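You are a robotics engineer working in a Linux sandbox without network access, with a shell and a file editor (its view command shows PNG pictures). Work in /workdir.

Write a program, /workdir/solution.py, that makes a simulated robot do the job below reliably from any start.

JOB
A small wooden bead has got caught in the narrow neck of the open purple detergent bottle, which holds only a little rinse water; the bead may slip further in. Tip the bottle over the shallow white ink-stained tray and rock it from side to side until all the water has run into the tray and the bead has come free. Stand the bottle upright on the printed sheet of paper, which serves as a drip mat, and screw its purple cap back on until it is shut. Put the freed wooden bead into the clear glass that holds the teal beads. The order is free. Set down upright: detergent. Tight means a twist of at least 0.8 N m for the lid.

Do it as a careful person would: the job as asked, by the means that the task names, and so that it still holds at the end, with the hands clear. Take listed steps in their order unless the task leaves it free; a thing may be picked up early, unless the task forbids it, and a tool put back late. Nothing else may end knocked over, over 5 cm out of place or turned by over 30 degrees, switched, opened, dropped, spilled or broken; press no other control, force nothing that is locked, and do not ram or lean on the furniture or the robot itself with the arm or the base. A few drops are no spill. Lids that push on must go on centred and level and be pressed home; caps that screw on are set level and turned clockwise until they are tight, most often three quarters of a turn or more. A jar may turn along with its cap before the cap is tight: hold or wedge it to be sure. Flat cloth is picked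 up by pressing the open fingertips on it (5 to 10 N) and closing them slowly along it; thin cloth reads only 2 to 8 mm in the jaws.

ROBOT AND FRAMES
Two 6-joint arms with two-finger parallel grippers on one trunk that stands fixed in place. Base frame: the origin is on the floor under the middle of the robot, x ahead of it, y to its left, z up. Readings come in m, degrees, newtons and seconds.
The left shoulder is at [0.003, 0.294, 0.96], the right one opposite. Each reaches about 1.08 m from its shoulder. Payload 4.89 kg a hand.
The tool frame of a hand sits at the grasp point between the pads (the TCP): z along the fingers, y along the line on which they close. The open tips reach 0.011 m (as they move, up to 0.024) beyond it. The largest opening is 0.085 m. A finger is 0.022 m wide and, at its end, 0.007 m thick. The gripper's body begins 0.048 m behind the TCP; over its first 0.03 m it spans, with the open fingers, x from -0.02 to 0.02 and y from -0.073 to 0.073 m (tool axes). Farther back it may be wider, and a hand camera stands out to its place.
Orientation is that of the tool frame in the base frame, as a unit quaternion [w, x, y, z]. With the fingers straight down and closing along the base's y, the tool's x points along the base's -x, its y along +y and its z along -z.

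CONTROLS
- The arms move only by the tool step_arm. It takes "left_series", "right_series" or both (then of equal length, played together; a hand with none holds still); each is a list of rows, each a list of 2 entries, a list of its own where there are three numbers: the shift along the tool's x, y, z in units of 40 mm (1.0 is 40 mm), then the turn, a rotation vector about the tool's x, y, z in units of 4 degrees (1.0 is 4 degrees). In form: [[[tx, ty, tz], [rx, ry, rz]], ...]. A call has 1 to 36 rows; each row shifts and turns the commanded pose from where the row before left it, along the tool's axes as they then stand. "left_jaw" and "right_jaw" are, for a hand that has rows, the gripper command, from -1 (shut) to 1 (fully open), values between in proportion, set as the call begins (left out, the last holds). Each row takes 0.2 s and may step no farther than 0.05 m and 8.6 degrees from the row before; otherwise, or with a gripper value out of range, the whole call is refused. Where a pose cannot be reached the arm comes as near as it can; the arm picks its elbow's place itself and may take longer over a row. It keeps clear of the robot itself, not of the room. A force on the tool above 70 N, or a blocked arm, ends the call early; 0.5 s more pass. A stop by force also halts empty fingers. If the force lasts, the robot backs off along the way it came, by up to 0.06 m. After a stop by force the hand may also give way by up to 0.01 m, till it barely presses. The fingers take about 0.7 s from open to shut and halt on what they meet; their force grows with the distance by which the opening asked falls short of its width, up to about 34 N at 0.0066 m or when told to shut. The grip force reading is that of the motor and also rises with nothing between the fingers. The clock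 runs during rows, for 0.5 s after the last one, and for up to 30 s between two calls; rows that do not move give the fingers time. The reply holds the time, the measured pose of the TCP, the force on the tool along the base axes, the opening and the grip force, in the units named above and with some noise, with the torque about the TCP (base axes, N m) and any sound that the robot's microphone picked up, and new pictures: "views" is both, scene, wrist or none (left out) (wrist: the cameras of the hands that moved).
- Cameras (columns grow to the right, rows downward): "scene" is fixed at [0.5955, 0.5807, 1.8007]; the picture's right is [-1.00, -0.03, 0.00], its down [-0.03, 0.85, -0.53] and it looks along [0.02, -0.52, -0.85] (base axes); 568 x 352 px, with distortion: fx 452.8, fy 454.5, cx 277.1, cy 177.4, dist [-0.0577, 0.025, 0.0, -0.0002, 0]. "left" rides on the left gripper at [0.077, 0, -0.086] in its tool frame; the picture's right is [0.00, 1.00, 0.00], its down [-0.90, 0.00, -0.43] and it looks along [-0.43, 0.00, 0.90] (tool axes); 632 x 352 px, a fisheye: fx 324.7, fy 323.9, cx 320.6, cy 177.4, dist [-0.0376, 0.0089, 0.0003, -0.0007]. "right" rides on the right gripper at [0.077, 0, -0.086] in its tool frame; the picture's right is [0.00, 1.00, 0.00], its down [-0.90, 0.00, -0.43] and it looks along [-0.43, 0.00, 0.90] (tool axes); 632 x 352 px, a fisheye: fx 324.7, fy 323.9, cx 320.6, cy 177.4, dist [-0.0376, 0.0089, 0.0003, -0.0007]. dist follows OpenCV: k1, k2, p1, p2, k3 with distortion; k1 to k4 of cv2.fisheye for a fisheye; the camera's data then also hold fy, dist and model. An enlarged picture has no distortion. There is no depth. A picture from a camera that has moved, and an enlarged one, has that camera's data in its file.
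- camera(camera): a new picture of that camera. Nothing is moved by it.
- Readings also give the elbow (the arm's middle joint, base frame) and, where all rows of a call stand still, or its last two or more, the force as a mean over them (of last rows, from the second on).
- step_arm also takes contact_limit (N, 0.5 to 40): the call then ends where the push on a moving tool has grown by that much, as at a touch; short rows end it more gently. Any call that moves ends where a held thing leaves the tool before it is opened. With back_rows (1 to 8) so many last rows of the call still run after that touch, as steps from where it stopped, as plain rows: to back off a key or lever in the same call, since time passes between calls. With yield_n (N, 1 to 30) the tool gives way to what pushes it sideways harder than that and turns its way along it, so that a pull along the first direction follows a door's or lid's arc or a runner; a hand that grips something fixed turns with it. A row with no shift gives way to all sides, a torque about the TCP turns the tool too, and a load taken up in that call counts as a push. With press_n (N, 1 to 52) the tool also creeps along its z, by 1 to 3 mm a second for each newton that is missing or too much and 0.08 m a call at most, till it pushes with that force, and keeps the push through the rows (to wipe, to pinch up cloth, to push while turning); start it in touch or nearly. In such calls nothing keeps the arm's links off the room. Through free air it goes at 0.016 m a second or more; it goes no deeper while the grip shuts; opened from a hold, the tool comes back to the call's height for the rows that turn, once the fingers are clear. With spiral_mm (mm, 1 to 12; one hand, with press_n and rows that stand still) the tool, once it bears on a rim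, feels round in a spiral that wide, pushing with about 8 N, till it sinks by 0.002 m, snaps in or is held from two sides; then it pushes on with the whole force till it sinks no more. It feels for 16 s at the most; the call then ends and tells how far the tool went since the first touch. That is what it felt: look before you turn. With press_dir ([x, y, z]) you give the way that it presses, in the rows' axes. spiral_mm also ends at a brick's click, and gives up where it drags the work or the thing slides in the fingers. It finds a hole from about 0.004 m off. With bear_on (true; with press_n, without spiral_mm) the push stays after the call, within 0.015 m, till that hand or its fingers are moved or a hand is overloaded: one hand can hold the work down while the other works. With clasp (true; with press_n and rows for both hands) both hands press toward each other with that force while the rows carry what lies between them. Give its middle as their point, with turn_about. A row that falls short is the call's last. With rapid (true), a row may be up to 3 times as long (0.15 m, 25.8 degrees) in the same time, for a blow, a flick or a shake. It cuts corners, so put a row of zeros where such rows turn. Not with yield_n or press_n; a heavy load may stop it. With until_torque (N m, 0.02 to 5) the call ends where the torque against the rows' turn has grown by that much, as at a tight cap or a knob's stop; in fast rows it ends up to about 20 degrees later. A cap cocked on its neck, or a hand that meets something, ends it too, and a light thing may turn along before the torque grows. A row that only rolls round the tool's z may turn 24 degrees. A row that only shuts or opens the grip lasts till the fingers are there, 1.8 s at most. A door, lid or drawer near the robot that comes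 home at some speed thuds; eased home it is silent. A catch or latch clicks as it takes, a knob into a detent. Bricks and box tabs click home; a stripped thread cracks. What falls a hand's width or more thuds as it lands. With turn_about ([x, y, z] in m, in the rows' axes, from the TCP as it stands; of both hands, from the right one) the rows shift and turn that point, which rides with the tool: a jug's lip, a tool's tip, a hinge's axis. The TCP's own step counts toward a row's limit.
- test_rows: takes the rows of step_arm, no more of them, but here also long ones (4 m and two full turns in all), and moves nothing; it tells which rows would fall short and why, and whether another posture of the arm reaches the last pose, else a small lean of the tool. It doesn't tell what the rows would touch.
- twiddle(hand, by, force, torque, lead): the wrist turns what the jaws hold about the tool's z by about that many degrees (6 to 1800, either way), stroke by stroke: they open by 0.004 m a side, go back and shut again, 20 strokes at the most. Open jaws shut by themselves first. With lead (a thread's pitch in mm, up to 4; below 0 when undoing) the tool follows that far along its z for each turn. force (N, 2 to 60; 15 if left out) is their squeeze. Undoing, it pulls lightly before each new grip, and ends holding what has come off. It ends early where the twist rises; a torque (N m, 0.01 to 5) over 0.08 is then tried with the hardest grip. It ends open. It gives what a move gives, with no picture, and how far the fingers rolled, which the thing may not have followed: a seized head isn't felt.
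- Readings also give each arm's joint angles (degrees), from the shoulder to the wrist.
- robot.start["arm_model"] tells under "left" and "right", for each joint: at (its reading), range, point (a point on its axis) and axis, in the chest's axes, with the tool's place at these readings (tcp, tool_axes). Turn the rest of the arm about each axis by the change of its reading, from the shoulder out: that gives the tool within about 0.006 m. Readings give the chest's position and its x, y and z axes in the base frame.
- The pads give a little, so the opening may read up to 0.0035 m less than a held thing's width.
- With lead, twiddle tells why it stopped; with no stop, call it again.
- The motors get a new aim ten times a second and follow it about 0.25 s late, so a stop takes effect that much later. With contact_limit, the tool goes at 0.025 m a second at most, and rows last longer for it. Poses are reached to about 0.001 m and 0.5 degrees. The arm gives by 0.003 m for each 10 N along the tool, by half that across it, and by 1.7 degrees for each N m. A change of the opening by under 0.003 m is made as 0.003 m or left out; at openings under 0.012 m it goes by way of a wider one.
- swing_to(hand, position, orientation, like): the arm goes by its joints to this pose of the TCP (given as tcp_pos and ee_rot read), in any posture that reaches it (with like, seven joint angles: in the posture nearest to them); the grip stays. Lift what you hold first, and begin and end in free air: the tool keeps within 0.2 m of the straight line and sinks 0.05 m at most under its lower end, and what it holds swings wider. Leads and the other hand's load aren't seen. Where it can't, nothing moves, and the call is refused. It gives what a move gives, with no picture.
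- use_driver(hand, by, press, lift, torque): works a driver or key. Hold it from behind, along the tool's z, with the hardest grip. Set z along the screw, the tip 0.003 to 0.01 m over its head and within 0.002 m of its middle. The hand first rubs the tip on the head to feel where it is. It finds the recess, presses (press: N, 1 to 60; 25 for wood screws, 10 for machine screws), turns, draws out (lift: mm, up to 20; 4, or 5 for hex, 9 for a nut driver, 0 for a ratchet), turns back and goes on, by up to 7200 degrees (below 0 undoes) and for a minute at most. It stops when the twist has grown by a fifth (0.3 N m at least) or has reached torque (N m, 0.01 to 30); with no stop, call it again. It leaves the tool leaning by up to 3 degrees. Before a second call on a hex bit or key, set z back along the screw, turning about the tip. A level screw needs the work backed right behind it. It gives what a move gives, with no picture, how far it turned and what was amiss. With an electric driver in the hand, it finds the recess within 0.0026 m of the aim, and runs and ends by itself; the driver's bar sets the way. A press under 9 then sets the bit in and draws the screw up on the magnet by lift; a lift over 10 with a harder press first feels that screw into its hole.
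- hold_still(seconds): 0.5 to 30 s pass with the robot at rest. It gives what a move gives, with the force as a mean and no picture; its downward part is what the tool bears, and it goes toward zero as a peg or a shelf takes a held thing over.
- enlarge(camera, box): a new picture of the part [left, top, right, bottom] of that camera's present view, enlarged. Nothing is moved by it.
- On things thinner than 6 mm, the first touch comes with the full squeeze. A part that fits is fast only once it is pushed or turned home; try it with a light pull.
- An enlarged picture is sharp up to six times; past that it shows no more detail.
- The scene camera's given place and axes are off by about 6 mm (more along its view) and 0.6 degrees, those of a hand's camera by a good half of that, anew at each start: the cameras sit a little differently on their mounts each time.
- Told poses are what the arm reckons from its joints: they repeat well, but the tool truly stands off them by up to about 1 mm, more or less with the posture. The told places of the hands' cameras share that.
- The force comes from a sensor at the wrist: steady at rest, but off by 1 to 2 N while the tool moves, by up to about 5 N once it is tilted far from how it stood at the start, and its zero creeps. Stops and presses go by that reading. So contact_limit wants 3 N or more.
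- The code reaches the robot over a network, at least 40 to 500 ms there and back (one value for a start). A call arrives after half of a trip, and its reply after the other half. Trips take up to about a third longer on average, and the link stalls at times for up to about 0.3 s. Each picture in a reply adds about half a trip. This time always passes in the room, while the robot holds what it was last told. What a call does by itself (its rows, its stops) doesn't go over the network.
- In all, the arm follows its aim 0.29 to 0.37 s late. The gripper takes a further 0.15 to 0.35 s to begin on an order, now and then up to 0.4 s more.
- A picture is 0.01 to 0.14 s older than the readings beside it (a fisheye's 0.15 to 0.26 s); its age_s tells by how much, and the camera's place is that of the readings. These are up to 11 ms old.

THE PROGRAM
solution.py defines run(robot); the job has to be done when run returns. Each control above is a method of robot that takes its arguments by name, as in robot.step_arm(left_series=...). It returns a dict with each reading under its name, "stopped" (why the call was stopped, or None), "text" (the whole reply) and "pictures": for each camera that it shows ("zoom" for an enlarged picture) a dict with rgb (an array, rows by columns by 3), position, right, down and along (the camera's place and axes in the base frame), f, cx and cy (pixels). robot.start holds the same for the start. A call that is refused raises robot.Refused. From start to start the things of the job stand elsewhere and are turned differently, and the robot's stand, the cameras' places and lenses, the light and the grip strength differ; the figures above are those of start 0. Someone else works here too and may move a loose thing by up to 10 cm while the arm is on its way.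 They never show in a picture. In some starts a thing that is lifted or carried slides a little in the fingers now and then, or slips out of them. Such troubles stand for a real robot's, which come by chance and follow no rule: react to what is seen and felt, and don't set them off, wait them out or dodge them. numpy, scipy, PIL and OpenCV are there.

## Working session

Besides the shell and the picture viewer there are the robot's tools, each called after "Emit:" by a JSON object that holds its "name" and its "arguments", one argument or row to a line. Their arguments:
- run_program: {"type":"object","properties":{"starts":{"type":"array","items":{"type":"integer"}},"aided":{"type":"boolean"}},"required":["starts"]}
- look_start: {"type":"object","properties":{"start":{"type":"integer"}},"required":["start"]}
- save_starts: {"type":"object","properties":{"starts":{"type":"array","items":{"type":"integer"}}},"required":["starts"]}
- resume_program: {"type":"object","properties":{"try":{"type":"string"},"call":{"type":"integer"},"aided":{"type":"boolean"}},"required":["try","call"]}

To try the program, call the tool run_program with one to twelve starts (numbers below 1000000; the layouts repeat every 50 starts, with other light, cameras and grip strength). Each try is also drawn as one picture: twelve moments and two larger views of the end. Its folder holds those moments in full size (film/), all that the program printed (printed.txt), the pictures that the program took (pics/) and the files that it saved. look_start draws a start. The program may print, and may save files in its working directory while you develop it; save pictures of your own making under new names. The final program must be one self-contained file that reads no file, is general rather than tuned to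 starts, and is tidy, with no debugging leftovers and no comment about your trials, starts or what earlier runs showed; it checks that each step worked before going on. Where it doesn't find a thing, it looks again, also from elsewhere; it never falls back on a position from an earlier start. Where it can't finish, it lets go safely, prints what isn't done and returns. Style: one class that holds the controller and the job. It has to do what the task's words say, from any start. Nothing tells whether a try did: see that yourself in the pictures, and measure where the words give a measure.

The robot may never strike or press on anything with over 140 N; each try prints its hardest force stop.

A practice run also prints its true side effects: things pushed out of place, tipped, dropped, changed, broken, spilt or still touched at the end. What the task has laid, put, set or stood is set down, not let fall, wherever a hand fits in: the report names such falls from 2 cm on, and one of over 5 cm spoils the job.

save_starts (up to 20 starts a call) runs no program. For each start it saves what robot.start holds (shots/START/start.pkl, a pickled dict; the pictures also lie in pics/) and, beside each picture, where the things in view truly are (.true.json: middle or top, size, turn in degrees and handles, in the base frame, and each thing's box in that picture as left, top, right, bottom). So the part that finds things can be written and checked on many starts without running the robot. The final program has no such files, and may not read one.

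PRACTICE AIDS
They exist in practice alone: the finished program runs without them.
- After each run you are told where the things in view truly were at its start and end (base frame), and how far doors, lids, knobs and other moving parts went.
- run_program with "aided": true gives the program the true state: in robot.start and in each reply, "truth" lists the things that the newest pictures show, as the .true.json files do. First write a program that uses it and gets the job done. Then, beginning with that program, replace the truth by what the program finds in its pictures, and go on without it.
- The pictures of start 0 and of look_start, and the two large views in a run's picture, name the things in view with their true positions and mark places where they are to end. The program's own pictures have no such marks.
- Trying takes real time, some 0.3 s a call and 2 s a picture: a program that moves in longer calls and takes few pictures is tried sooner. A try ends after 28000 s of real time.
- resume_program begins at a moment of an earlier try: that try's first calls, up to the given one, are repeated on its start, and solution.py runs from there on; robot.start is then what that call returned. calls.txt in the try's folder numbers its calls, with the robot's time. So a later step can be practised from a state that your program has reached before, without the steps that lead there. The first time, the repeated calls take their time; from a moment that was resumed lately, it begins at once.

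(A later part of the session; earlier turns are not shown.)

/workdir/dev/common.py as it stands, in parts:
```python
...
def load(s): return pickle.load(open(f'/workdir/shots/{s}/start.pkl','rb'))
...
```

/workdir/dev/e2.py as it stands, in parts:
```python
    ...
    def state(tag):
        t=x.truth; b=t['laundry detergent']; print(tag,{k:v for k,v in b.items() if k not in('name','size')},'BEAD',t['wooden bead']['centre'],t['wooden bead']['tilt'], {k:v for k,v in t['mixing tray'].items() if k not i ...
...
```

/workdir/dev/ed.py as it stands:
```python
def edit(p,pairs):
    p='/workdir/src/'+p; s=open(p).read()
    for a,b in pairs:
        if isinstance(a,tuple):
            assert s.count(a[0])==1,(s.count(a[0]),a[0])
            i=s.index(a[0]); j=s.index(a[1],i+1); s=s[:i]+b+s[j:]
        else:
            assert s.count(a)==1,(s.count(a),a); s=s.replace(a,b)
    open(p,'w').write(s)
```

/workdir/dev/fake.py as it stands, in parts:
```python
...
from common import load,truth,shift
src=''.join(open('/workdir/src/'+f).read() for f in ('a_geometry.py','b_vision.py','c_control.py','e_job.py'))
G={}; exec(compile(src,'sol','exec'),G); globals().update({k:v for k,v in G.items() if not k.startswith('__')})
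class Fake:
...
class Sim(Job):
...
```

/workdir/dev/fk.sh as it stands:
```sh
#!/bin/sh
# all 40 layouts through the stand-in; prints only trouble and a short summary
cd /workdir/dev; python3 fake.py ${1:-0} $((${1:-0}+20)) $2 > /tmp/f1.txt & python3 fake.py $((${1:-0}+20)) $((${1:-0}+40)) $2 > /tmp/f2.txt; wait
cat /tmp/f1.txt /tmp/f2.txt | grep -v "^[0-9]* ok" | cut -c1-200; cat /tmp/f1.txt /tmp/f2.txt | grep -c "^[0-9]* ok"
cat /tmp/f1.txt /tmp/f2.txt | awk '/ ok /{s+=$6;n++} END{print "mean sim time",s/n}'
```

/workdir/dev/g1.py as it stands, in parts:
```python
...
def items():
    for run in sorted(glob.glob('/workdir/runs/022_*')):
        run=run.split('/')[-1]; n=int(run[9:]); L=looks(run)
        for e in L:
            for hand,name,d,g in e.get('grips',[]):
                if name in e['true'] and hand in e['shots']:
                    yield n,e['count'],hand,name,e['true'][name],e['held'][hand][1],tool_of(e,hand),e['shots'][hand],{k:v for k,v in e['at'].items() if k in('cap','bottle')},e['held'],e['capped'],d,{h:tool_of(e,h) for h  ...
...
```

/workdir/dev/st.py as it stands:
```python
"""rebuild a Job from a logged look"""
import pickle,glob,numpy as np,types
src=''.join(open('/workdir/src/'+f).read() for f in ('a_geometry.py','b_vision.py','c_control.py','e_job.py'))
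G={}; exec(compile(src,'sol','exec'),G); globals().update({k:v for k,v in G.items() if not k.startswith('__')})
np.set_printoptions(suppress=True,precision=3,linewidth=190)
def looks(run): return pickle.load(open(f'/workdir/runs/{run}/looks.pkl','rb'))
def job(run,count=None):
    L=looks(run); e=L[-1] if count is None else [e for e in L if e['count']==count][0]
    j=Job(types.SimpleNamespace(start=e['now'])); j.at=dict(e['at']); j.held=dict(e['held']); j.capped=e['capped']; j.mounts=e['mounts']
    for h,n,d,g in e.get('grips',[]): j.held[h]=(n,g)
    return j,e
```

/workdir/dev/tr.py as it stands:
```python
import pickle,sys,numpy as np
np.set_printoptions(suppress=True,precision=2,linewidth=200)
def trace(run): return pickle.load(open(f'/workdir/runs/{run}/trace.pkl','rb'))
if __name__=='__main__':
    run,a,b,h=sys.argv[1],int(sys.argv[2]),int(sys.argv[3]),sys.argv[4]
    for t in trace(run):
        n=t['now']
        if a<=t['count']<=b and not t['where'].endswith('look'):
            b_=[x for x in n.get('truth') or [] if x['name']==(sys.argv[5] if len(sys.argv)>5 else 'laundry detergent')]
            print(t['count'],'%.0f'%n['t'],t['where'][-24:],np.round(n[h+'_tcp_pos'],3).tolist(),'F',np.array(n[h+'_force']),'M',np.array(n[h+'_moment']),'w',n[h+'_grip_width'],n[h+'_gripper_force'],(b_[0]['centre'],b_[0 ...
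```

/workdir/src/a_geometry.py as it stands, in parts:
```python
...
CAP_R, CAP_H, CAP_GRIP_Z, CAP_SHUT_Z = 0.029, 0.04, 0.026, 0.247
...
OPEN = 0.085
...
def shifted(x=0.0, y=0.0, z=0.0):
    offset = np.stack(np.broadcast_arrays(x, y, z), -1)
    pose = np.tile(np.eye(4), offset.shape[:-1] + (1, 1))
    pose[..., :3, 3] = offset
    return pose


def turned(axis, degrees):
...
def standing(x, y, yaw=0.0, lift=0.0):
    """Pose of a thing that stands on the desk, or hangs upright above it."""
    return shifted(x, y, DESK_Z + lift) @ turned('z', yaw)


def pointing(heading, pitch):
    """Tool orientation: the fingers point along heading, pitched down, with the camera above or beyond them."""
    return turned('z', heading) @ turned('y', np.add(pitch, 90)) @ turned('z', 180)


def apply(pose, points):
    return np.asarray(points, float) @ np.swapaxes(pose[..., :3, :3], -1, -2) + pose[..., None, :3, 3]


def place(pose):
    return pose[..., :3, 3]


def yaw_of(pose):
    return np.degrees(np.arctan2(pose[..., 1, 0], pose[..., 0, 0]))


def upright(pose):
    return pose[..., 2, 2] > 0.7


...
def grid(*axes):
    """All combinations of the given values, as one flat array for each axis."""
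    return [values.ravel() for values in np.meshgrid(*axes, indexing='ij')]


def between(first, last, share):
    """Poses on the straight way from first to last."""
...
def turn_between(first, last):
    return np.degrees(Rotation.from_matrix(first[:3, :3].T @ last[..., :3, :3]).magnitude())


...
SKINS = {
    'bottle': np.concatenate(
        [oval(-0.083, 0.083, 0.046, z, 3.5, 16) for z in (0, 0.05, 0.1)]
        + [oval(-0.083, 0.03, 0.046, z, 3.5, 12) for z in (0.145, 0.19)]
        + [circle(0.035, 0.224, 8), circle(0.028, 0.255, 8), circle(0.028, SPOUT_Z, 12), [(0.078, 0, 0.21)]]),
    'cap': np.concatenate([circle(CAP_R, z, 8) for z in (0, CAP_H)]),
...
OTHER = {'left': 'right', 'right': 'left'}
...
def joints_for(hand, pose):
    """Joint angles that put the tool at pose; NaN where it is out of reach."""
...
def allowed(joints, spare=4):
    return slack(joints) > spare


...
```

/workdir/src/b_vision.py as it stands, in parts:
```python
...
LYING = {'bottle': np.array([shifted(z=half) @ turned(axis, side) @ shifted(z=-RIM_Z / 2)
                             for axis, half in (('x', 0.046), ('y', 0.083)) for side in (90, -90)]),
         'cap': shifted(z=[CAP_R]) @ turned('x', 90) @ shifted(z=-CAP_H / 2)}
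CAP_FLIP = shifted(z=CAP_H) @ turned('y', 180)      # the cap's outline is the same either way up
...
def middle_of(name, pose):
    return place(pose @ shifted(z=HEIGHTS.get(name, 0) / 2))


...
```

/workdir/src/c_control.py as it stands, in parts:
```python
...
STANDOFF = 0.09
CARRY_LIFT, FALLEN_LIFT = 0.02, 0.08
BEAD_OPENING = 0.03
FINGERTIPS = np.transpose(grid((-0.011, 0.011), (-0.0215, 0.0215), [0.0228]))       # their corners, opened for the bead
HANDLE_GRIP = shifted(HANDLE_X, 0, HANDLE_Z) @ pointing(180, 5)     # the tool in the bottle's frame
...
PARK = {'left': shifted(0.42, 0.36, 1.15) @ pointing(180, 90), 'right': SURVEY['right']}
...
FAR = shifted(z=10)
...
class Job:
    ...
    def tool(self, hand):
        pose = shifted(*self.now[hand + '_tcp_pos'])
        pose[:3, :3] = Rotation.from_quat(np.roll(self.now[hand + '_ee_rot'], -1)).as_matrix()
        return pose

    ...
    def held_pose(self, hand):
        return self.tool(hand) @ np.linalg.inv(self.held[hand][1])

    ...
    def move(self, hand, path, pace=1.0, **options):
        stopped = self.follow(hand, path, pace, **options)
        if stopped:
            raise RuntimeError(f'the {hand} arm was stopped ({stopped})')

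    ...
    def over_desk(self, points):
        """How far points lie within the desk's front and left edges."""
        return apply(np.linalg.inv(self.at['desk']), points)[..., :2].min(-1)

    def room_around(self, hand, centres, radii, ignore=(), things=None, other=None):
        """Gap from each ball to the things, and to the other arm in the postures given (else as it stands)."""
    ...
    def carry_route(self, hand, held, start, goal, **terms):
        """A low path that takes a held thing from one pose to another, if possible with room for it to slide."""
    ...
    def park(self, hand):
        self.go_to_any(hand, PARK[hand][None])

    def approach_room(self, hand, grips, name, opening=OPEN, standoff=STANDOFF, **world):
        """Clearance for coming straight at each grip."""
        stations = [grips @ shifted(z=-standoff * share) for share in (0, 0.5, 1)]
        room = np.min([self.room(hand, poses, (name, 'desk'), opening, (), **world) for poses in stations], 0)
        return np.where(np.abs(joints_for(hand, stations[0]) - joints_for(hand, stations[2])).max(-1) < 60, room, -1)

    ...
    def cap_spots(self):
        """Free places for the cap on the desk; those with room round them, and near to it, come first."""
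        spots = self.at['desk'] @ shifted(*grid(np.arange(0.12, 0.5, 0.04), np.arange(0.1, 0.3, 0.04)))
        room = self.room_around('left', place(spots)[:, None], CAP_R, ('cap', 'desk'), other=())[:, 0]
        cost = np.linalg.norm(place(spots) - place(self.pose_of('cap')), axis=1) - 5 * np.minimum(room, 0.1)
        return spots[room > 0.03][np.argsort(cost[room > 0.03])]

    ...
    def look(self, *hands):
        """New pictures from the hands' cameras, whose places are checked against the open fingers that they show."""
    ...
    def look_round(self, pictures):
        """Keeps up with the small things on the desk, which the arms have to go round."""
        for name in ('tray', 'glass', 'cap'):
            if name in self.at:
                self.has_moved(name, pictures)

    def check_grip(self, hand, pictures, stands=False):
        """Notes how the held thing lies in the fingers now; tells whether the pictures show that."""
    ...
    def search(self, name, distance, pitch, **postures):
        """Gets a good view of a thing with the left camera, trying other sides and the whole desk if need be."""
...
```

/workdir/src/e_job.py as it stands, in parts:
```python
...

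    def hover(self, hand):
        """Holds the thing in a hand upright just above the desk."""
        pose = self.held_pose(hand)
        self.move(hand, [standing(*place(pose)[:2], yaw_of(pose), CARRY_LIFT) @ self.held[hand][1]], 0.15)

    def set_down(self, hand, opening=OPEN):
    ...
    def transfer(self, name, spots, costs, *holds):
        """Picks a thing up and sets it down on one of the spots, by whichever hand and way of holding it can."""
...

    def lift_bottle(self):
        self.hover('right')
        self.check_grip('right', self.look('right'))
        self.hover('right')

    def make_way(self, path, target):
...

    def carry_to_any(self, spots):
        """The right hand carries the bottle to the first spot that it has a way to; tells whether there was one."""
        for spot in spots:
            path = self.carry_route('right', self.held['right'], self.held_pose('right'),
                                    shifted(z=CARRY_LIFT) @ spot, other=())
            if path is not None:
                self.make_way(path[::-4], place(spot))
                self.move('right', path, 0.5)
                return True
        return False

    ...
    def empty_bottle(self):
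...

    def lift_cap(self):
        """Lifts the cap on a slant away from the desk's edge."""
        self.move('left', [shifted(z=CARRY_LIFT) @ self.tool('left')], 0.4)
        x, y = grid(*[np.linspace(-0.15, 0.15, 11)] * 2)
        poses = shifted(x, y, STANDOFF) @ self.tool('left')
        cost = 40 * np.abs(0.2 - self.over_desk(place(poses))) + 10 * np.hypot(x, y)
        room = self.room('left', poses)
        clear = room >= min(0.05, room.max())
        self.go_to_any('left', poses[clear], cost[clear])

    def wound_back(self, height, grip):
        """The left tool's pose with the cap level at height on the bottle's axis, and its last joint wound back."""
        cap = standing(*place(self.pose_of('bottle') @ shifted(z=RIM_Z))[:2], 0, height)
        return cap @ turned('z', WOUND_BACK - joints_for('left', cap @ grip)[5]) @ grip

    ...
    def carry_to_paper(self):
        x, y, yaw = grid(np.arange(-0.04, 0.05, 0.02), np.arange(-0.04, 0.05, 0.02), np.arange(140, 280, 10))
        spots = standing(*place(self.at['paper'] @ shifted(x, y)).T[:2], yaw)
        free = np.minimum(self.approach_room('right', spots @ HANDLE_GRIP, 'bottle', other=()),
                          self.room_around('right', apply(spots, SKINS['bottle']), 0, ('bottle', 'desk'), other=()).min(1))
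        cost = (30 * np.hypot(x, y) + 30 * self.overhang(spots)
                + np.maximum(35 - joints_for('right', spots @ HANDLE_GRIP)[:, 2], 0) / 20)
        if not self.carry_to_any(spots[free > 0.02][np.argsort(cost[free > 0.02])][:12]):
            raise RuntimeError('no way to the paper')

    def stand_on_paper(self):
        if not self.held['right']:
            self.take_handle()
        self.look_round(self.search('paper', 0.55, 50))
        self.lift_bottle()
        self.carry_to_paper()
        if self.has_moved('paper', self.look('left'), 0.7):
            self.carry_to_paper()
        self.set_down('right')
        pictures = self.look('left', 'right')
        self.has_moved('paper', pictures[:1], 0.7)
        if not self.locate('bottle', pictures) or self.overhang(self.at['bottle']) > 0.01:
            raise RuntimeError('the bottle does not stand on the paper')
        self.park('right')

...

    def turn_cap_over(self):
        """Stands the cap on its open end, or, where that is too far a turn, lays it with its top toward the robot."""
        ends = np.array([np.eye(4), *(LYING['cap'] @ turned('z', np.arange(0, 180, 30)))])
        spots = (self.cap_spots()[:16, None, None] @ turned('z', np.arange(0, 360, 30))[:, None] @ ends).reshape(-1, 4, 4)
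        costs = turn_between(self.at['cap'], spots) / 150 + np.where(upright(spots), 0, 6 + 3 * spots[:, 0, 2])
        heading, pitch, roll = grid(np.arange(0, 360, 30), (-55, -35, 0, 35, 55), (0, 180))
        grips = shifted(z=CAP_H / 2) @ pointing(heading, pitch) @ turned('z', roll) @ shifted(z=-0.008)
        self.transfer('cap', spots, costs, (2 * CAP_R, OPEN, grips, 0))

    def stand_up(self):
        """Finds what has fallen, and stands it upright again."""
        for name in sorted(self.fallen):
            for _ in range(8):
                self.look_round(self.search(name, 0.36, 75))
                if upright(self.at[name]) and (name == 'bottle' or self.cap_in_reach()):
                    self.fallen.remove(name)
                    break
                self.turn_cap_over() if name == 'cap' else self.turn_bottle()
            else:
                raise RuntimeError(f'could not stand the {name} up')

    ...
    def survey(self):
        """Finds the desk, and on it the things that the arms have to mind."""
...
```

View /workdir/runs/041_start127/film.png

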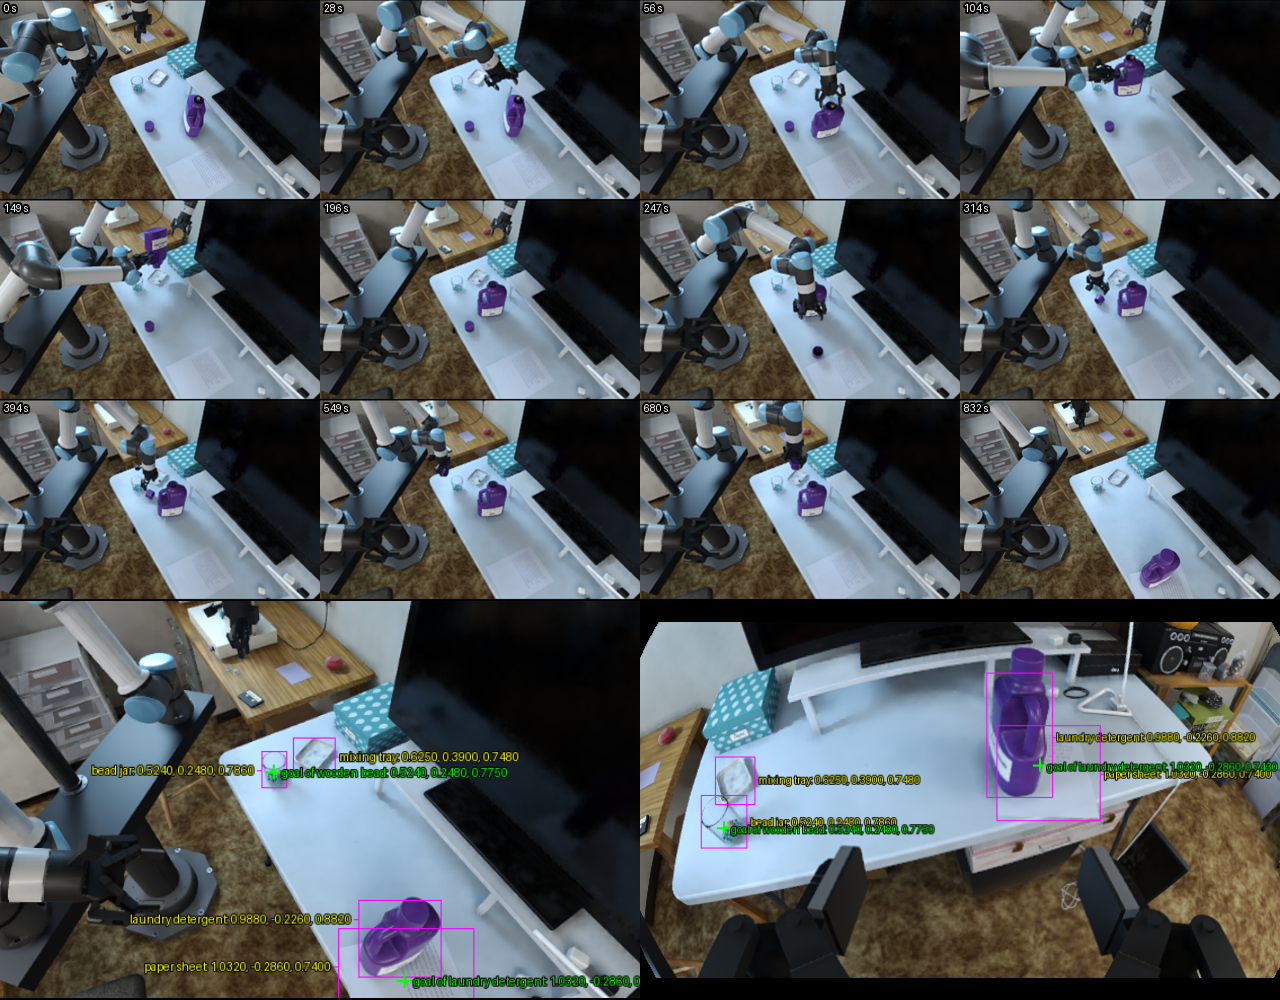

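```bash
cd /workdir/dev; export OMP_NUM_THREADS=1 OPENBLAS_NUM_THREADS=1; cat > d6.py <<'E'
from st import *
from tr import trace
run='041_start127'; L=looks(run); T={t['count']:t for t in trace(run)}
for e in L:
    if not 88<e['count']<250: continue
    for s in e.get('sightings',[]):
        if s[0]=='cap' and s[1]>.001 and s[5] is not None: print(e['count'],T[e['count']]['where'][-34:],round(s[2],2),s[5][:3,2].round(2),place(s[5]).round(3))
for c,t in T.items():
    if 88<c<250 and t['where'].endswith(('close_on/set_jaws','let_go/set_jaws')):
        h='left' if 'left_jaw' in t['args'] else 'right'; R=Rotation.from_quat(np.roll(t['now'][h+'_ee_rot'],-1)).as_matrix(); print(c,t['where'][-18:],h,'z',R[:,2].round(2),'y',R[:,1].round(2))
E
python3 d6.py | head -70
```

```text
95 stand_up/search/look/look 0.89 [ 0. -0. -1.] [ 0.88 -0.14  0.78]
97 stand_up/search/look/look 0.87 [ 0. -0. -1.] [ 0.88 -0.14  0.78]
97 stand_up/search/look/look 0.87 [ 0. -0. -1.] [ 0.88 -0.14  0.78]
103 _over/transfer/reach_for/look/look 0.91 [ 0. -0. -1.] [ 0.88 -0.14  0.78]
115 stand_up/search/look/look 0.97 [0.26 0.96 0.01] [0.57 0.12 0.77]
115 stand_up/search/look/look 0.97 [0.27 0.96 0.01] [0.57 0.12 0.77]
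119 _over/transfer/reach_for/look/look 0.69 [0.28 0.96 0.  ] [0.57 0.12 0.77]
130 stand_up/search/look/look 0.97 [-0.97  0.23 -0.  ] [0.7  0.24 0.77]
130 stand_up/search/look/look 0.96 [-0.97  0.23 -0.  ] [0.7  0.24 0.77]
134 _over/transfer/reach_for/look/look 0.98 [-0.97  0.23  0.  ] [0.7  0.24 0.77]
144 stand_up/search/look/look 0.97 [-0.96  0.29 -0.  ] [0.64 0.2  0.77]
144 stand_up/search/look/look 0.98 [-0.96  0.28 -0.02] [0.64 0.2  0.77]
148 _over/transfer/reach_for/look/look 0.97 [-0.97  0.24  0.  ] [0.64 0.2  0.77]
158 stand_up/search/look/look 0.98 [-0.95  0.3  -0.  ] [0.58 0.14 0.77]
158 stand_up/search/look/look 0.98 [-0.95  0.3  -0.  ] [0.58 0.14 0.77]
162 _over/transfer/reach_for/look/look 0.97 [-0.97  0.25 -0.  ] [0.59 0.14 0.77]
172 stand_up/search/look/look 0.98 [-0.96  0.27 -0.01] [0.61 0.17 0.77]
172 stand_up/search/look/look 0.98 [-0.96  0.27 -0.01] [0.61 0.17 0.77]
176 _over/transfer/reach_for/look/look 0.99 [-0.97  0.26 -0.01] [0.61 0.17 0.77]
186 stand_up/search/look/look 0.89 [-0.98  0.2  -0.  ] [0.7  0.25 0.77]
186 stand_up/search/look/look 0.89 [-0.98  0.2  -0.  ] [0.7  0.25 0.77]
190 _over/transfer/reach_for/look/look 1.0 [-0.97  0.25  0.  ] [0.7  0.25 0.77]
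200 stand_up/search/look/look 0.97 [-0.95  0.3  -0.  ] [0.44 0.28 0.77]
200 stand_up/search/look/look 0.97 [-0.95  0.3  -0.  ] [0.44 0.28 0.77]
204 _over/transfer/reach_for/look/look 1.0 [-0.96  0.27 -0.  ] [0.44 0.28 0.77]
217 stand_up/search/look/look 0.98 [-0.96  0.26 -0.02] [0.61 0.15 0.77]
217 stand_up/search/look/look 0.98 [-0.96  0.26 -0.02] [0.61 0.15 0.77]
221 _over/transfer/reach_for/look/look 0.92 [-0.97  0.24 -0.01] [0.61 0.15 0.77]
231 stand_up/search/look/look 0.97 [-0.97  0.26 -0.  ] [0.61 0.1  0.77]
231 stand_up/search/look/look 0.97 [-0.96  0.26 -0.  ] [0.61 0.1  0.77]
235 _over/transfer/reach_for/look/look 0.96 [-0.98  0.22  0.01] [0.61 0.11 0.77]
247 stand_up/search/look/look 0.79 [ 0. -0.  1.] [0.57 0.14 0.74]
247 stand_up/search/look/look 0.79 [ 0. -0.  1.] [0.57 0.14 0.74]
249 cap_bottle/search/look/look 0.92 [-0. -0.  1.] [0.56 0.14 0.74]
106 /close_on/set_jaws right z [ 0.82 -0.   -0.57] y [-0. -1.  0.]
111 wn/let_go/set_jaws right z [ 0.15  0.55 -0.82] y [-0.97  0.26  0.  ]
122 /close_on/set_jaws left z [ 0.  0. -1.] y [-0.96  0.28 -0.  ]
127 wn/let_go/set_jaws left z [-0.    0.01 -1.  ] y [-0.26 -0.97 -0.01]
137 /close_on/set_jaws left z [-0.  0. -1.] y [0.23 0.97 0.  ]
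141 wn/let_go/set_jaws left z [-0.  0. -1.] y [0.26 0.97 0.  ]
151 /close_on/set_jaws left z [ 0. -0. -1.] y [ 0.24  0.97 -0.  ]
155 wn/let_go/set_jaws left z [-0. -0. -1.] y [ 0.26  0.96 -0.  ]
165 /close_on/set_jaws left z [ 0.  0. -1.] y [0.25 0.97 0.  ]
169 wn/let_go/set_jaws left z [ 0. -0. -1.] y [ 0.26  0.97 -0.  ]
179 /close_on/set_jaws left z [ 0.01 -0.   -1.  ] y [0.26 0.97 0.  ]
183 wn/let_go/set_jaws left z [ 0. -0. -1.] y [ 0.26  0.97 -0.  ]
193 /close_on/set_jaws left z [-0. -0. -1.] y [ 0.25  0.97 -0.  ]
197 wn/let_go/set_jaws left z [ 0.  0. -1.] y [0.27 0.96 0.  ]
207 /close_on/set_jaws left z [ 0.  0. -1.] y [0.27 0.96 0.  ]
212 wn/let_go/set_jaws left z [-0. -0. -1.] y [ 0.26  0.97 -0.  ]
224 /close_on/set_jaws left z [ 0.01  0.   -1.  ] y [0.24 0.97 0.  ]
228 wn/let_go/set_jaws left z [ 0.  0. -1.] y [0.26 0.97 0.  ]
238 /close_on/set_jaws left z [ 0.55 -0.12 -0.82] y [0.22 0.98 0.  ]
244 wn/let_go/set_jaws left z [-0.21  0.79 -0.57] y [ 0.97  0.25 -0.  ]
```

```bash
cd /workdir/dev; export OMP_NUM_THREADS=1 OPENBLAS_NUM_THREADS=1; cat > d7.py <<'E'
from st import *
run='041_start127'
for count in (115,130,144,158,200,231):
    j,e=job(run,count); j.at['cap']=[s[5] for s in e['sightings'] if s[0]=='cap'][0]; name='cap'; opening=OPEN; width=.058
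    spots=(j.cap_spots()[:16,None]@turned('z',np.arange(0,360,30))).reshape(-1,4,4)
    heading, pitch, roll = grid(np.arange(0, 360, 30), (-55, -35, 0, 35, 55), (0, 180))
    G0 = shifted(z=CAP_H / 2) @ pointing(heading, pitch) @ turned('z', roll) @ shifted(z=-0.008)
    for hand in ('left','right'):
        j.now=dict(e['now']); j.now[OTHER[hand]+'_joint angles']=np.insert(joints_for(OTHER[hand],PARK[OTHER[hand]]),2,0)
        def room_at(poses, **world):
            fingers = j.room(hand, poses, (name,), opening, (), **world)
            return np.where(fingers > 0.002, j.approach_room(hand, poses, name, opening, **world), -1)
        room=room_at(j.at[name]@G0); grips=G0[room>0]; ok=[(int(h),int(p),int(r)) for h,p,r in zip(heading[room>0],pitch[room>0],roll[room>0])]
        start=shifted(z=FALLEN_LIFT)@j.at[name]; lifted=shifted(z=CARRY_LIFT); fine=np.ones((len(spots),len(grips)),bool)
        for share in np.linspace(0,1,5):
            q=joints_for(hand,between(start,lifted@spots,share)[:,None]@grips); fine&=allowed(q,6)&(q[...,2]>18+12*share)
        s,g=np.nonzero(fine); able=room_at(spots[s]@grips[g],things={name:FAR})>.012 if len(s) else np.zeros(0,bool)
        print(count,hand,ok,'joints',len(s),'able',able.sum())
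print(place(j.at['bottle']),place(j.at['glass']))
E
python3 d7.py
```

```text
115 left [(270, -55, 0), (270, -35, 0), (270, -35, 180), (270, 0, 0), (270, 0, 180)] joints 65 able 0
115 right [(270, -55, 0), (270, -35, 0), (270, -35, 180)] joints 170 able 0
130 left [(270, 0, 0), (270, 0, 180), (270, 35, 180)] joints 42 able 0
130 right [] joints 0 able 0
144 left [(270, 0, 0)] joints 42 able 0
144 right [] joints 0 able 0
158 left [(270, 0, 0)] joints 42 able 0
158 right [] joints 0 able 0
200 left [(270, 0, 0), (270, 0, 180)] joints 46 able 0
200 right [] joints 0 able 0
231 left [(270, 0, 0), (270, 35, 0)] joints 199 able 12
231 right [(270, 35, 0), (270, 35, 180), (270, 55, 180)] joints 4 able 4
[0.779 0.129 0.74 ] [0.524 0.251 0.74 ]
```

```bash
cd /workdir/dev; export OMP_NUM_THREADS=1 OPENBLAS_NUM_THREADS=1; python3 - <<'E'
from ed import edit
edit('e_job.py',[
(("    def lift_cap(self):","    def wound_back"),'''    def lift_cap(self):
        """Lifts the cap on a slant away from the desk's edge, as far as there is room."""
        self.move('left', [shifted(z=CARRY_LIFT) @ self.tool('left')], 0.4)
        (x, y), share = grid(*[np.linspace(-0.15, 0.15, 11)] * 2), np.linspace(0.2, 1, 5)[:, None]
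        ways = shifted(share * x, share * y, share * STANDOFF) @ self.tool('left')
        cost = (4 * np.abs(0.2 - self.over_desk(place(ways[-1]))) + np.hypot(x, y)
                + 100 * np.maximum(0.04 - self.room('left', ways, spare=10), 0).mean(0))
        self.move('left', ways[:, cost.argmin()], 0.5)

'''),
(("    def turn_cap_over(self):","    def stand_up"),'''    def turn_cap_over(self):
        """Stands the cap on its open end; if that is too far a turn, lays it where a slanting hand can take it next."""
        heading, pitch, roll = grid(np.arange(0, 360, 30), (-55, -35, 0, 35, 55), (0, 180))
        grips = shifted(z=CAP_H / 2) @ pointing(heading, pitch) @ turned('z', roll) @ shifted(z=-0.008)
        spots = (self.cap_spots()[:40, None] @ turned('z', np.arange(0, 360, 30))).reshape(-1, 4, 4)
        slanting = spots @ LYING['cap'] @ grips[(heading == 270) & (pitch == 35), None]
        room = self.approach_room('left', slanting, 'cap', other=(), things={'cap': FAR}).max(0)
        laid = spots[room > min(0.015, room.max() - 0.005), None] @ LYING['cap'] @ turned('z', np.arange(0, 180, 30))
        spots = np.concatenate([spots, laid.reshape(-1, 4, 4)])
        costs = (turn_between(self.at['cap'], spots) / 150 + 2 * np.linalg.norm(place(spots) - place(self.at['cap']), axis=1)
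                 + 6 * ~upright(spots))
        self.transfer('cap', spots, costs, (2 * CAP_R, OPEN, grips, 0))

'''),
('''    def hover(self, hand):
        """Holds the thing in a hand upright just above the desk."""
        pose = self.held_pose(hand)
        self.move(hand, [standing(*place(pose)[:2], yaw_of(pose), CARRY_LIFT) @ self.held[hand][1]], 0.15)
''','''    def hover(self, hand, lift=CARRY_LIFT):
        """Holds the thing in a hand upright just above the desk."""
        pose = self.held_pose(hand)
        self.move(hand, [standing(*place(pose)[:2], yaw_of(pose), lift) @ self.held[hand][1]], 0.15)
'''),
('''    def lift_bottle(self):
        self.hover('right')
        self.check_grip('right', self.look('right'))
        self.hover('right')
''','''    def lift_bottle(self, lift=CARRY_LIFT):
        self.hover('right')
        self.check_grip('right', self.look('right'))
        self.hover('right', lift)
'''),
("def carry_to_any(self, spots):","def carry_to_any(self, spots, lift=CARRY_LIFT):"),
('''            path = self.carry_route('right', self.held['right'], self.held_pose('right'),
                                    shifted(z=CARRY_LIFT) @ spot, other=())
''','''            path = self.carry_route('right', self.held['right'], self.held_pose('right'), shifted(z=lift) @ spot, other=())
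'''),
("[np.argsort(cost[free > 0.02])][:12]):","[np.argsort(cost[free > 0.02])][:12], PAPER_LIFT):"),
('''        self.look_round(self.search('paper', 0.55, 50))
        self.lift_bottle()
''','''        self.look_round(self.search('paper', 0.55, 50))
        self.lift_bottle(PAPER_LIFT)
'''),
])
edit('c_control.py',[("CARRY_LIFT, FALLEN_LIFT = 0.02, 0.08\n","CARRY_LIFT, FALLEN_LIFT = 0.02, 0.08\nPAPER_LIFT = 0.05       # so that a bottle that sags in the fingers does not drag the paper along\n")])
E
cat fall.py; time sh fk.sh | tail
```

```text
from fake import *
from multiprocessing import Pool
name=sys.argv[1]
def one(n):
    rng=np.random.default_rng(n); f=Fake(n%40); j=Sim(f); j.survey()
    for h in OTHER: j.park(h)
    if len(sys.argv)>3:
        j.take_handle(); j.lift_bottle(); course,_=j.plan_pour(); H=j.pour_poses(course,[90.])[0]@np.linalg.inv(j.held['right'][1]); j.set_down('right'); j.park('right'); j.park('left')
    for tries in range(9999):
        if len(sys.argv)>3:
            P=standing(*(middle_of('bottle',H)[:2]+rng.normal(0,.035+tries/2000,2)),yaw_of(H)+rng.normal(0,20))@LYING['bottle'][0 if H[2,1]>0 else 1]
        elif name=='bottle':
            P=standing(*(place(f.P['tray'])[:2]+rng.normal(0,.14,2)),rng.uniform(0,360))@LYING['bottle'][rng.choice(4,p=(.45,.45,.05,.05))]
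        else:
            P=standing(*(place(f.P['cap'])[:2]+rng.normal((.05,.1),.14,2)))@(CAP_FLIP if n%2 else turned('z',rng.uniform(0,360))@LYING['cap'][0])
        skin=apply(P,SKINS[name])
        if j.over_desk(middle_of(name,P)[None]).min()>.04 and j.room_around('left',skin,0,(name,'desk'),other=()).min()>.003 and j.room_around('left',middle_of(name,P)[None],.04,(name,'desk'),other=()).min()>0: break
    f.P[name]=P; j.at[name]=standing(*middle_of(name,P)[:2]); j.fallen={name}; t0=time.time(); t1=f.t; log=[]
    if name=='cap':
        def sight(nm,pictures,reach,old=j.sighting):
            if nm!='cap': return old(nm,pictures,reach)
            Q=f.P['cap']; m=middle_of('cap',Q)
            p=standing(*m[:2]) if abs(Q[2,2])>.7 else standing(*m[:2],np.degrees(np.arctan2(Q[1,2],Q[0,2]))%180+90)@LYING['cap'][0]
            return (p@CAP_FLIP if 'cap' in j.at and p[:3,2]@j.at['cap'][:3,2]<-.5 else p),1
        j.sighting=sight
    fn=j.plan_transfer
    def g(*a):
        r=fn(*a)
        log.append(a[0][0]+('H' if a[4]<.03 else '')+(('%d'%np.degrees(np.arcsin(-r[0][2,2]))) if r else '-')); return r
    j.plan_transfer=g
    try: j.stand_up(); res='ok' if upright(f.P[name]) else 'WRONG'
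    except RuntimeError as e: res=str(e)
    except Exception as e: res='CRASH '+repr(e)+' '+'/'.join(f.name for f in traceback.extract_tb(e.__traceback__)[1:])
    D=np.linalg.inv(f.desk)@P; a,b,_=place(D@shifted(z=.258 if name=='bottle' else .02))
    return n,res,log,'a%.2f b%.2f dir%d up%d'%(a,b,np.degrees(np.arctan2(D[1,2],D[0,2])),round(D[2,0])),round(time.time()-t0),round(f.t-t1)
if __name__=='__main__':
    with Pool(2) as p: R=p.map(one,range(int(sys.argv[2])),1)
    for r in R:
        if r[1]!='ok': print(r)
    print(sum(r[1]=='ok' for r in R),'of',len(R),'cpu',max(r[4] for r in R),' '.join(','.join(r[2]) for r in R if r[1]=='ok'))
40
mean sim time 318.675
real	1m57.429s
user	3m26.840s
sys	0m16.398s
```

```bash
cd /workdir/dev; export OMP_NUM_THREADS=1 OPENBLAS_NUM_THREADS=1; python3 - <<'E'
s=open('fall.py').read()
s=s.replace("    for h in OTHER: j.park(h)\n","    if name=='cap': j.empty_bottle()\n    for h in OTHER: j.park(h)\n")
s=s.replace("            return (p@CAP_FLIP if 'cap' in j.at and p[:3,2]@j.at['cap'][:3,2]<-.5 else p),1","            return (p@CAP_FLIP if p[:3,2]@Q[:3,2]<-.5 else p),1")
s=s.replace("rng.normal((.05,.1),.14,2)","rng.normal((.08,.02),.16,2)")
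open('fall.py','w').write(s)
E
time python3 fall.py cap 60
```

```text
(0, 'the left arm has no clear way', ['l-35'], 'a0.59 b0.14 dir-30 up0', 1, 8)
(1, 'no way to move the cap', ['l-', 'r-'], 'a0.61 b0.29 dir44 up0', 0, 18)
(3, 'no way to move the cap', ['l-', 'r-'], 'a1.08 b0.08 dir44 up0', 0, 15)
(5, 'no way to move the cap', ['l-', 'r-'], 'a0.68 b0.28 dir44 up0', 0, 15)
(6, "CRASH ValueError('zero-size array to reduction operation maximum which has no identity') stand_up/turn_cap_over/_amax", [], 'a0.60 b0.22 dir-52 up0', 0, 5)
(7, 'no way to move the cap', ['l-', 'r-'], 'a0.53 b0.17 dir44 up0', 0, 13)
(10, 'no way to move the cap', ['l-', 'r-'], 'a0.62 b0.14 dir3 up0', 0, 12)
(12, 'no way to move the cap', ['l-', 'r-'], 'a0.68 b0.25 dir149 up0', 0, 14)
(13, 'no way to move the cap', ['l-', 'r-'], 'a0.66 b0.26 dir44 up0', 0, 16)
(17, 'no way to move the cap', ['l-', 'r-'], 'a0.65 b0.30 dir44 up0', 0, 16)
(18, 'no way to move the cap', ['l-', 'r-'], 'a0.46 b0.16 dir126 up0', 0, 15)
(22, 'no way to move the cap', ['l-', 'r-'], 'a0.33 b0.23 dir-49 up0', 0, 13)
(23, 'no way to move the cap', ['l-', 'r-'], 'a0.60 b0.23 dir44 up0', 0, 16)
(24, 'no way to move the cap', ['l-', 'r-'], 'a0.67 b0.33 dir161 up0', 0, 13)
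(26, 'no way to move the cap', ['l-', 'r-'], 'a0.59 b0.10 dir154 up0', 0, 11)
(32, 'no way to move the cap', ['l-', 'r-'], 'a0.58 b0.33 dir90 up0', 0, 12)
(33, 'could not stand the cap up', ['l-55', 'l35', 'l55', 'l55', 'l55', 'l55', 'l55', 'l55'], 'a0.67 b0.12 dir44 up0', 7, 288)
(34, 'could not stand the cap up', ['l0', 'l-35', 'l-35', 'l-35', 'l-35', 'l-35', 'l-35', 'l-35'], 'a0.54 b0.27 dir-121 up0', 2, 245)
(36, 'could not stand the cap up', ['l0', 'l35', 'l35', 'l35', 'l35', 'l35', 'l35', 'l35'], 'a0.41 b0.24 dir138 up0', 3, 239)
(38, 'no way to move the cap', ['l-', 'r-'], 'a0.71 b0.32 dir-69 up0', 0, 16)
(40, 'no way to move the cap', ['l-', 'r-'], 'a0.76 b0.11 dir-72 up0', 0, 16)
(42, 'could not stand the cap up', ['l-', 'r55', 'l55', 'l55', 'l55', 'l55', 'l55', 'l55', 'l55'], 'a0.71 b0.06 dir-95 up0', 9, 288)
(44, 'no way to move the cap', ['l-', 'r-'], 'a0.71 b0.32 dir101 up0', 0, 16)
(46, "CRASH ValueError('zero-size array to reduction operation maximum which has no identity') stand_up/turn_cap_over/_amax", [], 'a0.78 b0.09 dir-14 up0', 0, 6)
(47, 'no way to move the cap', ['l-', 'r-'], 'a0.47 b0.08 dir44 up0', 0, 9)
(48, 'no way to move the cap', ['l-', 'r-'], 'a0.70 b0.32 dir-94 up0', 0, 16)
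(50, 'no way to move the cap', ['l-', 'r-'], 'a0.67 b0.14 dir152 up0', 0, 14)
(53, 'could not stand the cap up', ['l-', 'r-35', 'l55', 'l55', 'l55', 'l55', 'l55', 'l55', 'l55'], 'a0.66 b0.06 dir44 up0', 6, 306)
(54, 'no way to move the cap', ['l-', 'r-'], 'a0.82 b0.28 dir118 up0', 0, 16)
(55, 'no way to move the cap', ['l-', 'r-'], 'a0.86 b0.18 dir44 up0', 0, 15)
(56, 'could not stand the cap up', ['l35', 'l55', 'l55', 'l55', 'l55', 'l55', 'l55', 'l55'], 'a0.43 b0.08 dir-51 up0', 6, 249)
(59, 'no way to move the cap', ['l-', 'r-'], 'a0.78 b0.36 dir44 up0', 0, 15)
28 of 60 cpu 15 l35 l0,l55 l35 l-55,l35 l-35,l55 l-,r55,l35 l-55,l35 l-35,l35 l-55,l35 l-35,l35 l-55,l35 l-55,l35 l-,r-35,l35 l-35,l35 l-55,l35 l55 l-55,l35 l-55,l35 l-,r-35,l35 l-55,l35 l-55,l35 l-35,l35 l-55,l35 l-35,l35 l-35,l55 l-35,l35 l-55,l35 l0,l35,l35,l35
real	3m5.076s
user	5m27.515s
sys	0m21.014s
```

```bash
cd /workdir/dev; export OMP_NUM_THREADS=1 OPENBLAS_NUM_THREADS=1; cat > d8.py <<'E'
"""why does a fallen cap have no plan"""
from fake import *
import pickle
from multiprocessing import Pool
def setup(n):
    rng=np.random.default_rng(n); f=Fake(n%40); j=Sim(f); j.survey(); j.empty_bottle()
    for h in OTHER: j.park(h)
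    while True:
        P=standing(*(place(f.P['cap'])[:2]+rng.normal((.08,.02),.16,2)))@(CAP_FLIP if n%2 else turned('z',rng.uniform(0,360))@LYING['cap'][0])
        if j.over_desk(middle_of('cap',P)[None]).min()>.04 and j.room_around('left',apply(P,SKINS['cap']),0,('cap','desk'),other=()).min()>.003 and j.room_around('left',middle_of('cap',P)[None],.04,('cap','desk'),other=()).min()>0: break
    f.P['cap']=P; j.at['cap']=P; j.fallen={'cap'}
    return f.__dict__,{k:v for k,v in j.__dict__.items() if k!='robot'}
def restore(state):
    f=Fake.__new__(Fake); f.__dict__.update(state[0]); j=Sim(f); j.__dict__.update(state[1]); return f,j
if __name__=='__main__':
    with Pool(2) as p: S=p.map(setup,range(80),1)
    pickle.dump(S,open('/tmp/capstates.pkl','wb'))
E
time python3 d8.py; cat > d9.py <<'E'
from d8 import *
S=pickle.load(open('/tmp/capstates.pkl','rb'))
heading, pitch, roll = grid(np.arange(0, 360, 30), (-55, -35, 0, 35, 55), (0, 180))
G0 = shifted(z=CAP_H / 2) @ pointing(heading, pitch) @ turned('z', roll) @ shifted(z=-0.008)
out=[]
for n,s in enumerate(S[:60]):
    f,j=restore(s); row=[]
    for world in ({},{'things':{'bottle':FAR}}):
        for hand in ('left','right'):
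            p=j.at['cap']@G0
            ok=(j.room(hand,p,('cap',),OPEN,(),**world)>.002)&(j.approach_room(hand,p,'cap',OPEN,**world)>0); row.append(int(ok.sum()))
    a,b,_=place(np.linalg.inv(f.desk)@shifted(*middle_of('cap',j.at['cap'])))
    if row[0]+row[1]<2 or len(j.cap_spots())<6: print(n,'flip' if n%2 else 'side',row,'a%.2f b%.2f'%(a,b),'to bottle %.2f'%np.linalg.norm((place(j.at['bottle'])-place(j.at['cap']))[:2]),'spots',len(j.cap_spots()))
E
python3 d9.py
```

```text
1 flip [0, 0, 9, 0] a0.61 b0.29 to bottle 0.18 spots 6
3 flip [0, 0, 0, 0] a1.08 b0.08 to bottle 0.89 spots 5
5 flip [0, 0, 10, 0] a0.68 b0.28 to bottle 0.20 spots 13
6 side [1, 0, 3, 0] a0.60 b0.22 to bottle 0.40 spots 0
7 flip [0, 0, 17, 3] a0.53 b0.17 to bottle 0.11 spots 10
10 side [0, 0, 3, 0] a0.62 b0.14 to bottle 0.37 spots 6
12 side [0, 0, 2, 0] a0.68 b0.25 to bottle 0.21 spots 26
13 flip [0, 0, 7, 0] a0.66 b0.26 to bottle 0.51 spots 11
14 side [0, 1, 2, 1] a0.75 b0.11 to bottle 0.31 spots 15
16 side [1, 1, 1, 1] a0.66 b0.16 to bottle 0.48 spots 5
17 flip [0, 0, 9, 0] a0.65 b0.30 to bottle 0.18 spots 26
20 side [1, 0, 5, 0] a0.38 b0.24 to bottle 0.12 spots 15
22 side [0, 0, 8, 0] a0.33 b0.23 to bottle 0.07 spots 19
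23 flip [0, 0, 13, 2] a0.60 b0.23 to bottle 0.12 spots 21
24 side [0, 0, 0, 0] a0.67 b0.33 to bottle 0.46 spots 18
26 side [0, 0, 5, 0] a0.59 b0.10 to bottle 0.19 spots 7
32 side [0, 0, 3, 0] a0.58 b0.33 to bottle 0.44 spots 1
34 side [2, 1, 4, 1] a0.54 b0.27 to bottle 0.37 spots 3
38 side [0, 0, 0, 0] a0.71 b0.32 to bottle 0.38 spots 7
40 side [0, 0, 0, 0] a0.76 b0.11 to bottle 0.63 spots 27
43 flip [7, 8, 15, 8] a0.54 b0.17 to bottle 0.35 spots 5
44 side [0, 0, 0, 0] a0.71 b0.32 to bottle 0.57 spots 8
46 side [0, 0, 3, 0] a0.78 b0.09 to bottle 0.56 spots 0
48 side [0, 0, 0, 0] a0.70 b0.32 to bottle 0.50 spots 21
50 side [0, 0, 3, 0] a0.67 b0.14 to bottle 0.45 spots 6
54 side [0, 0, 0, 0] a0.82 b0.28 to bottle 0.35 spots 15
55 flip [0, 0, 0, 0] a0.86 b0.18 to bottle 0.72 spots 16
56 side [5, 3, 8, 3] a0.43 b0.08 to bottle 0.26 spots 5
59 flip [0, 0, 0, 0] a0.78 b0.36 to bottle 0.62 spots 12
real	3m18.487s
user	5m50.195s
sys	0m29.692s
```

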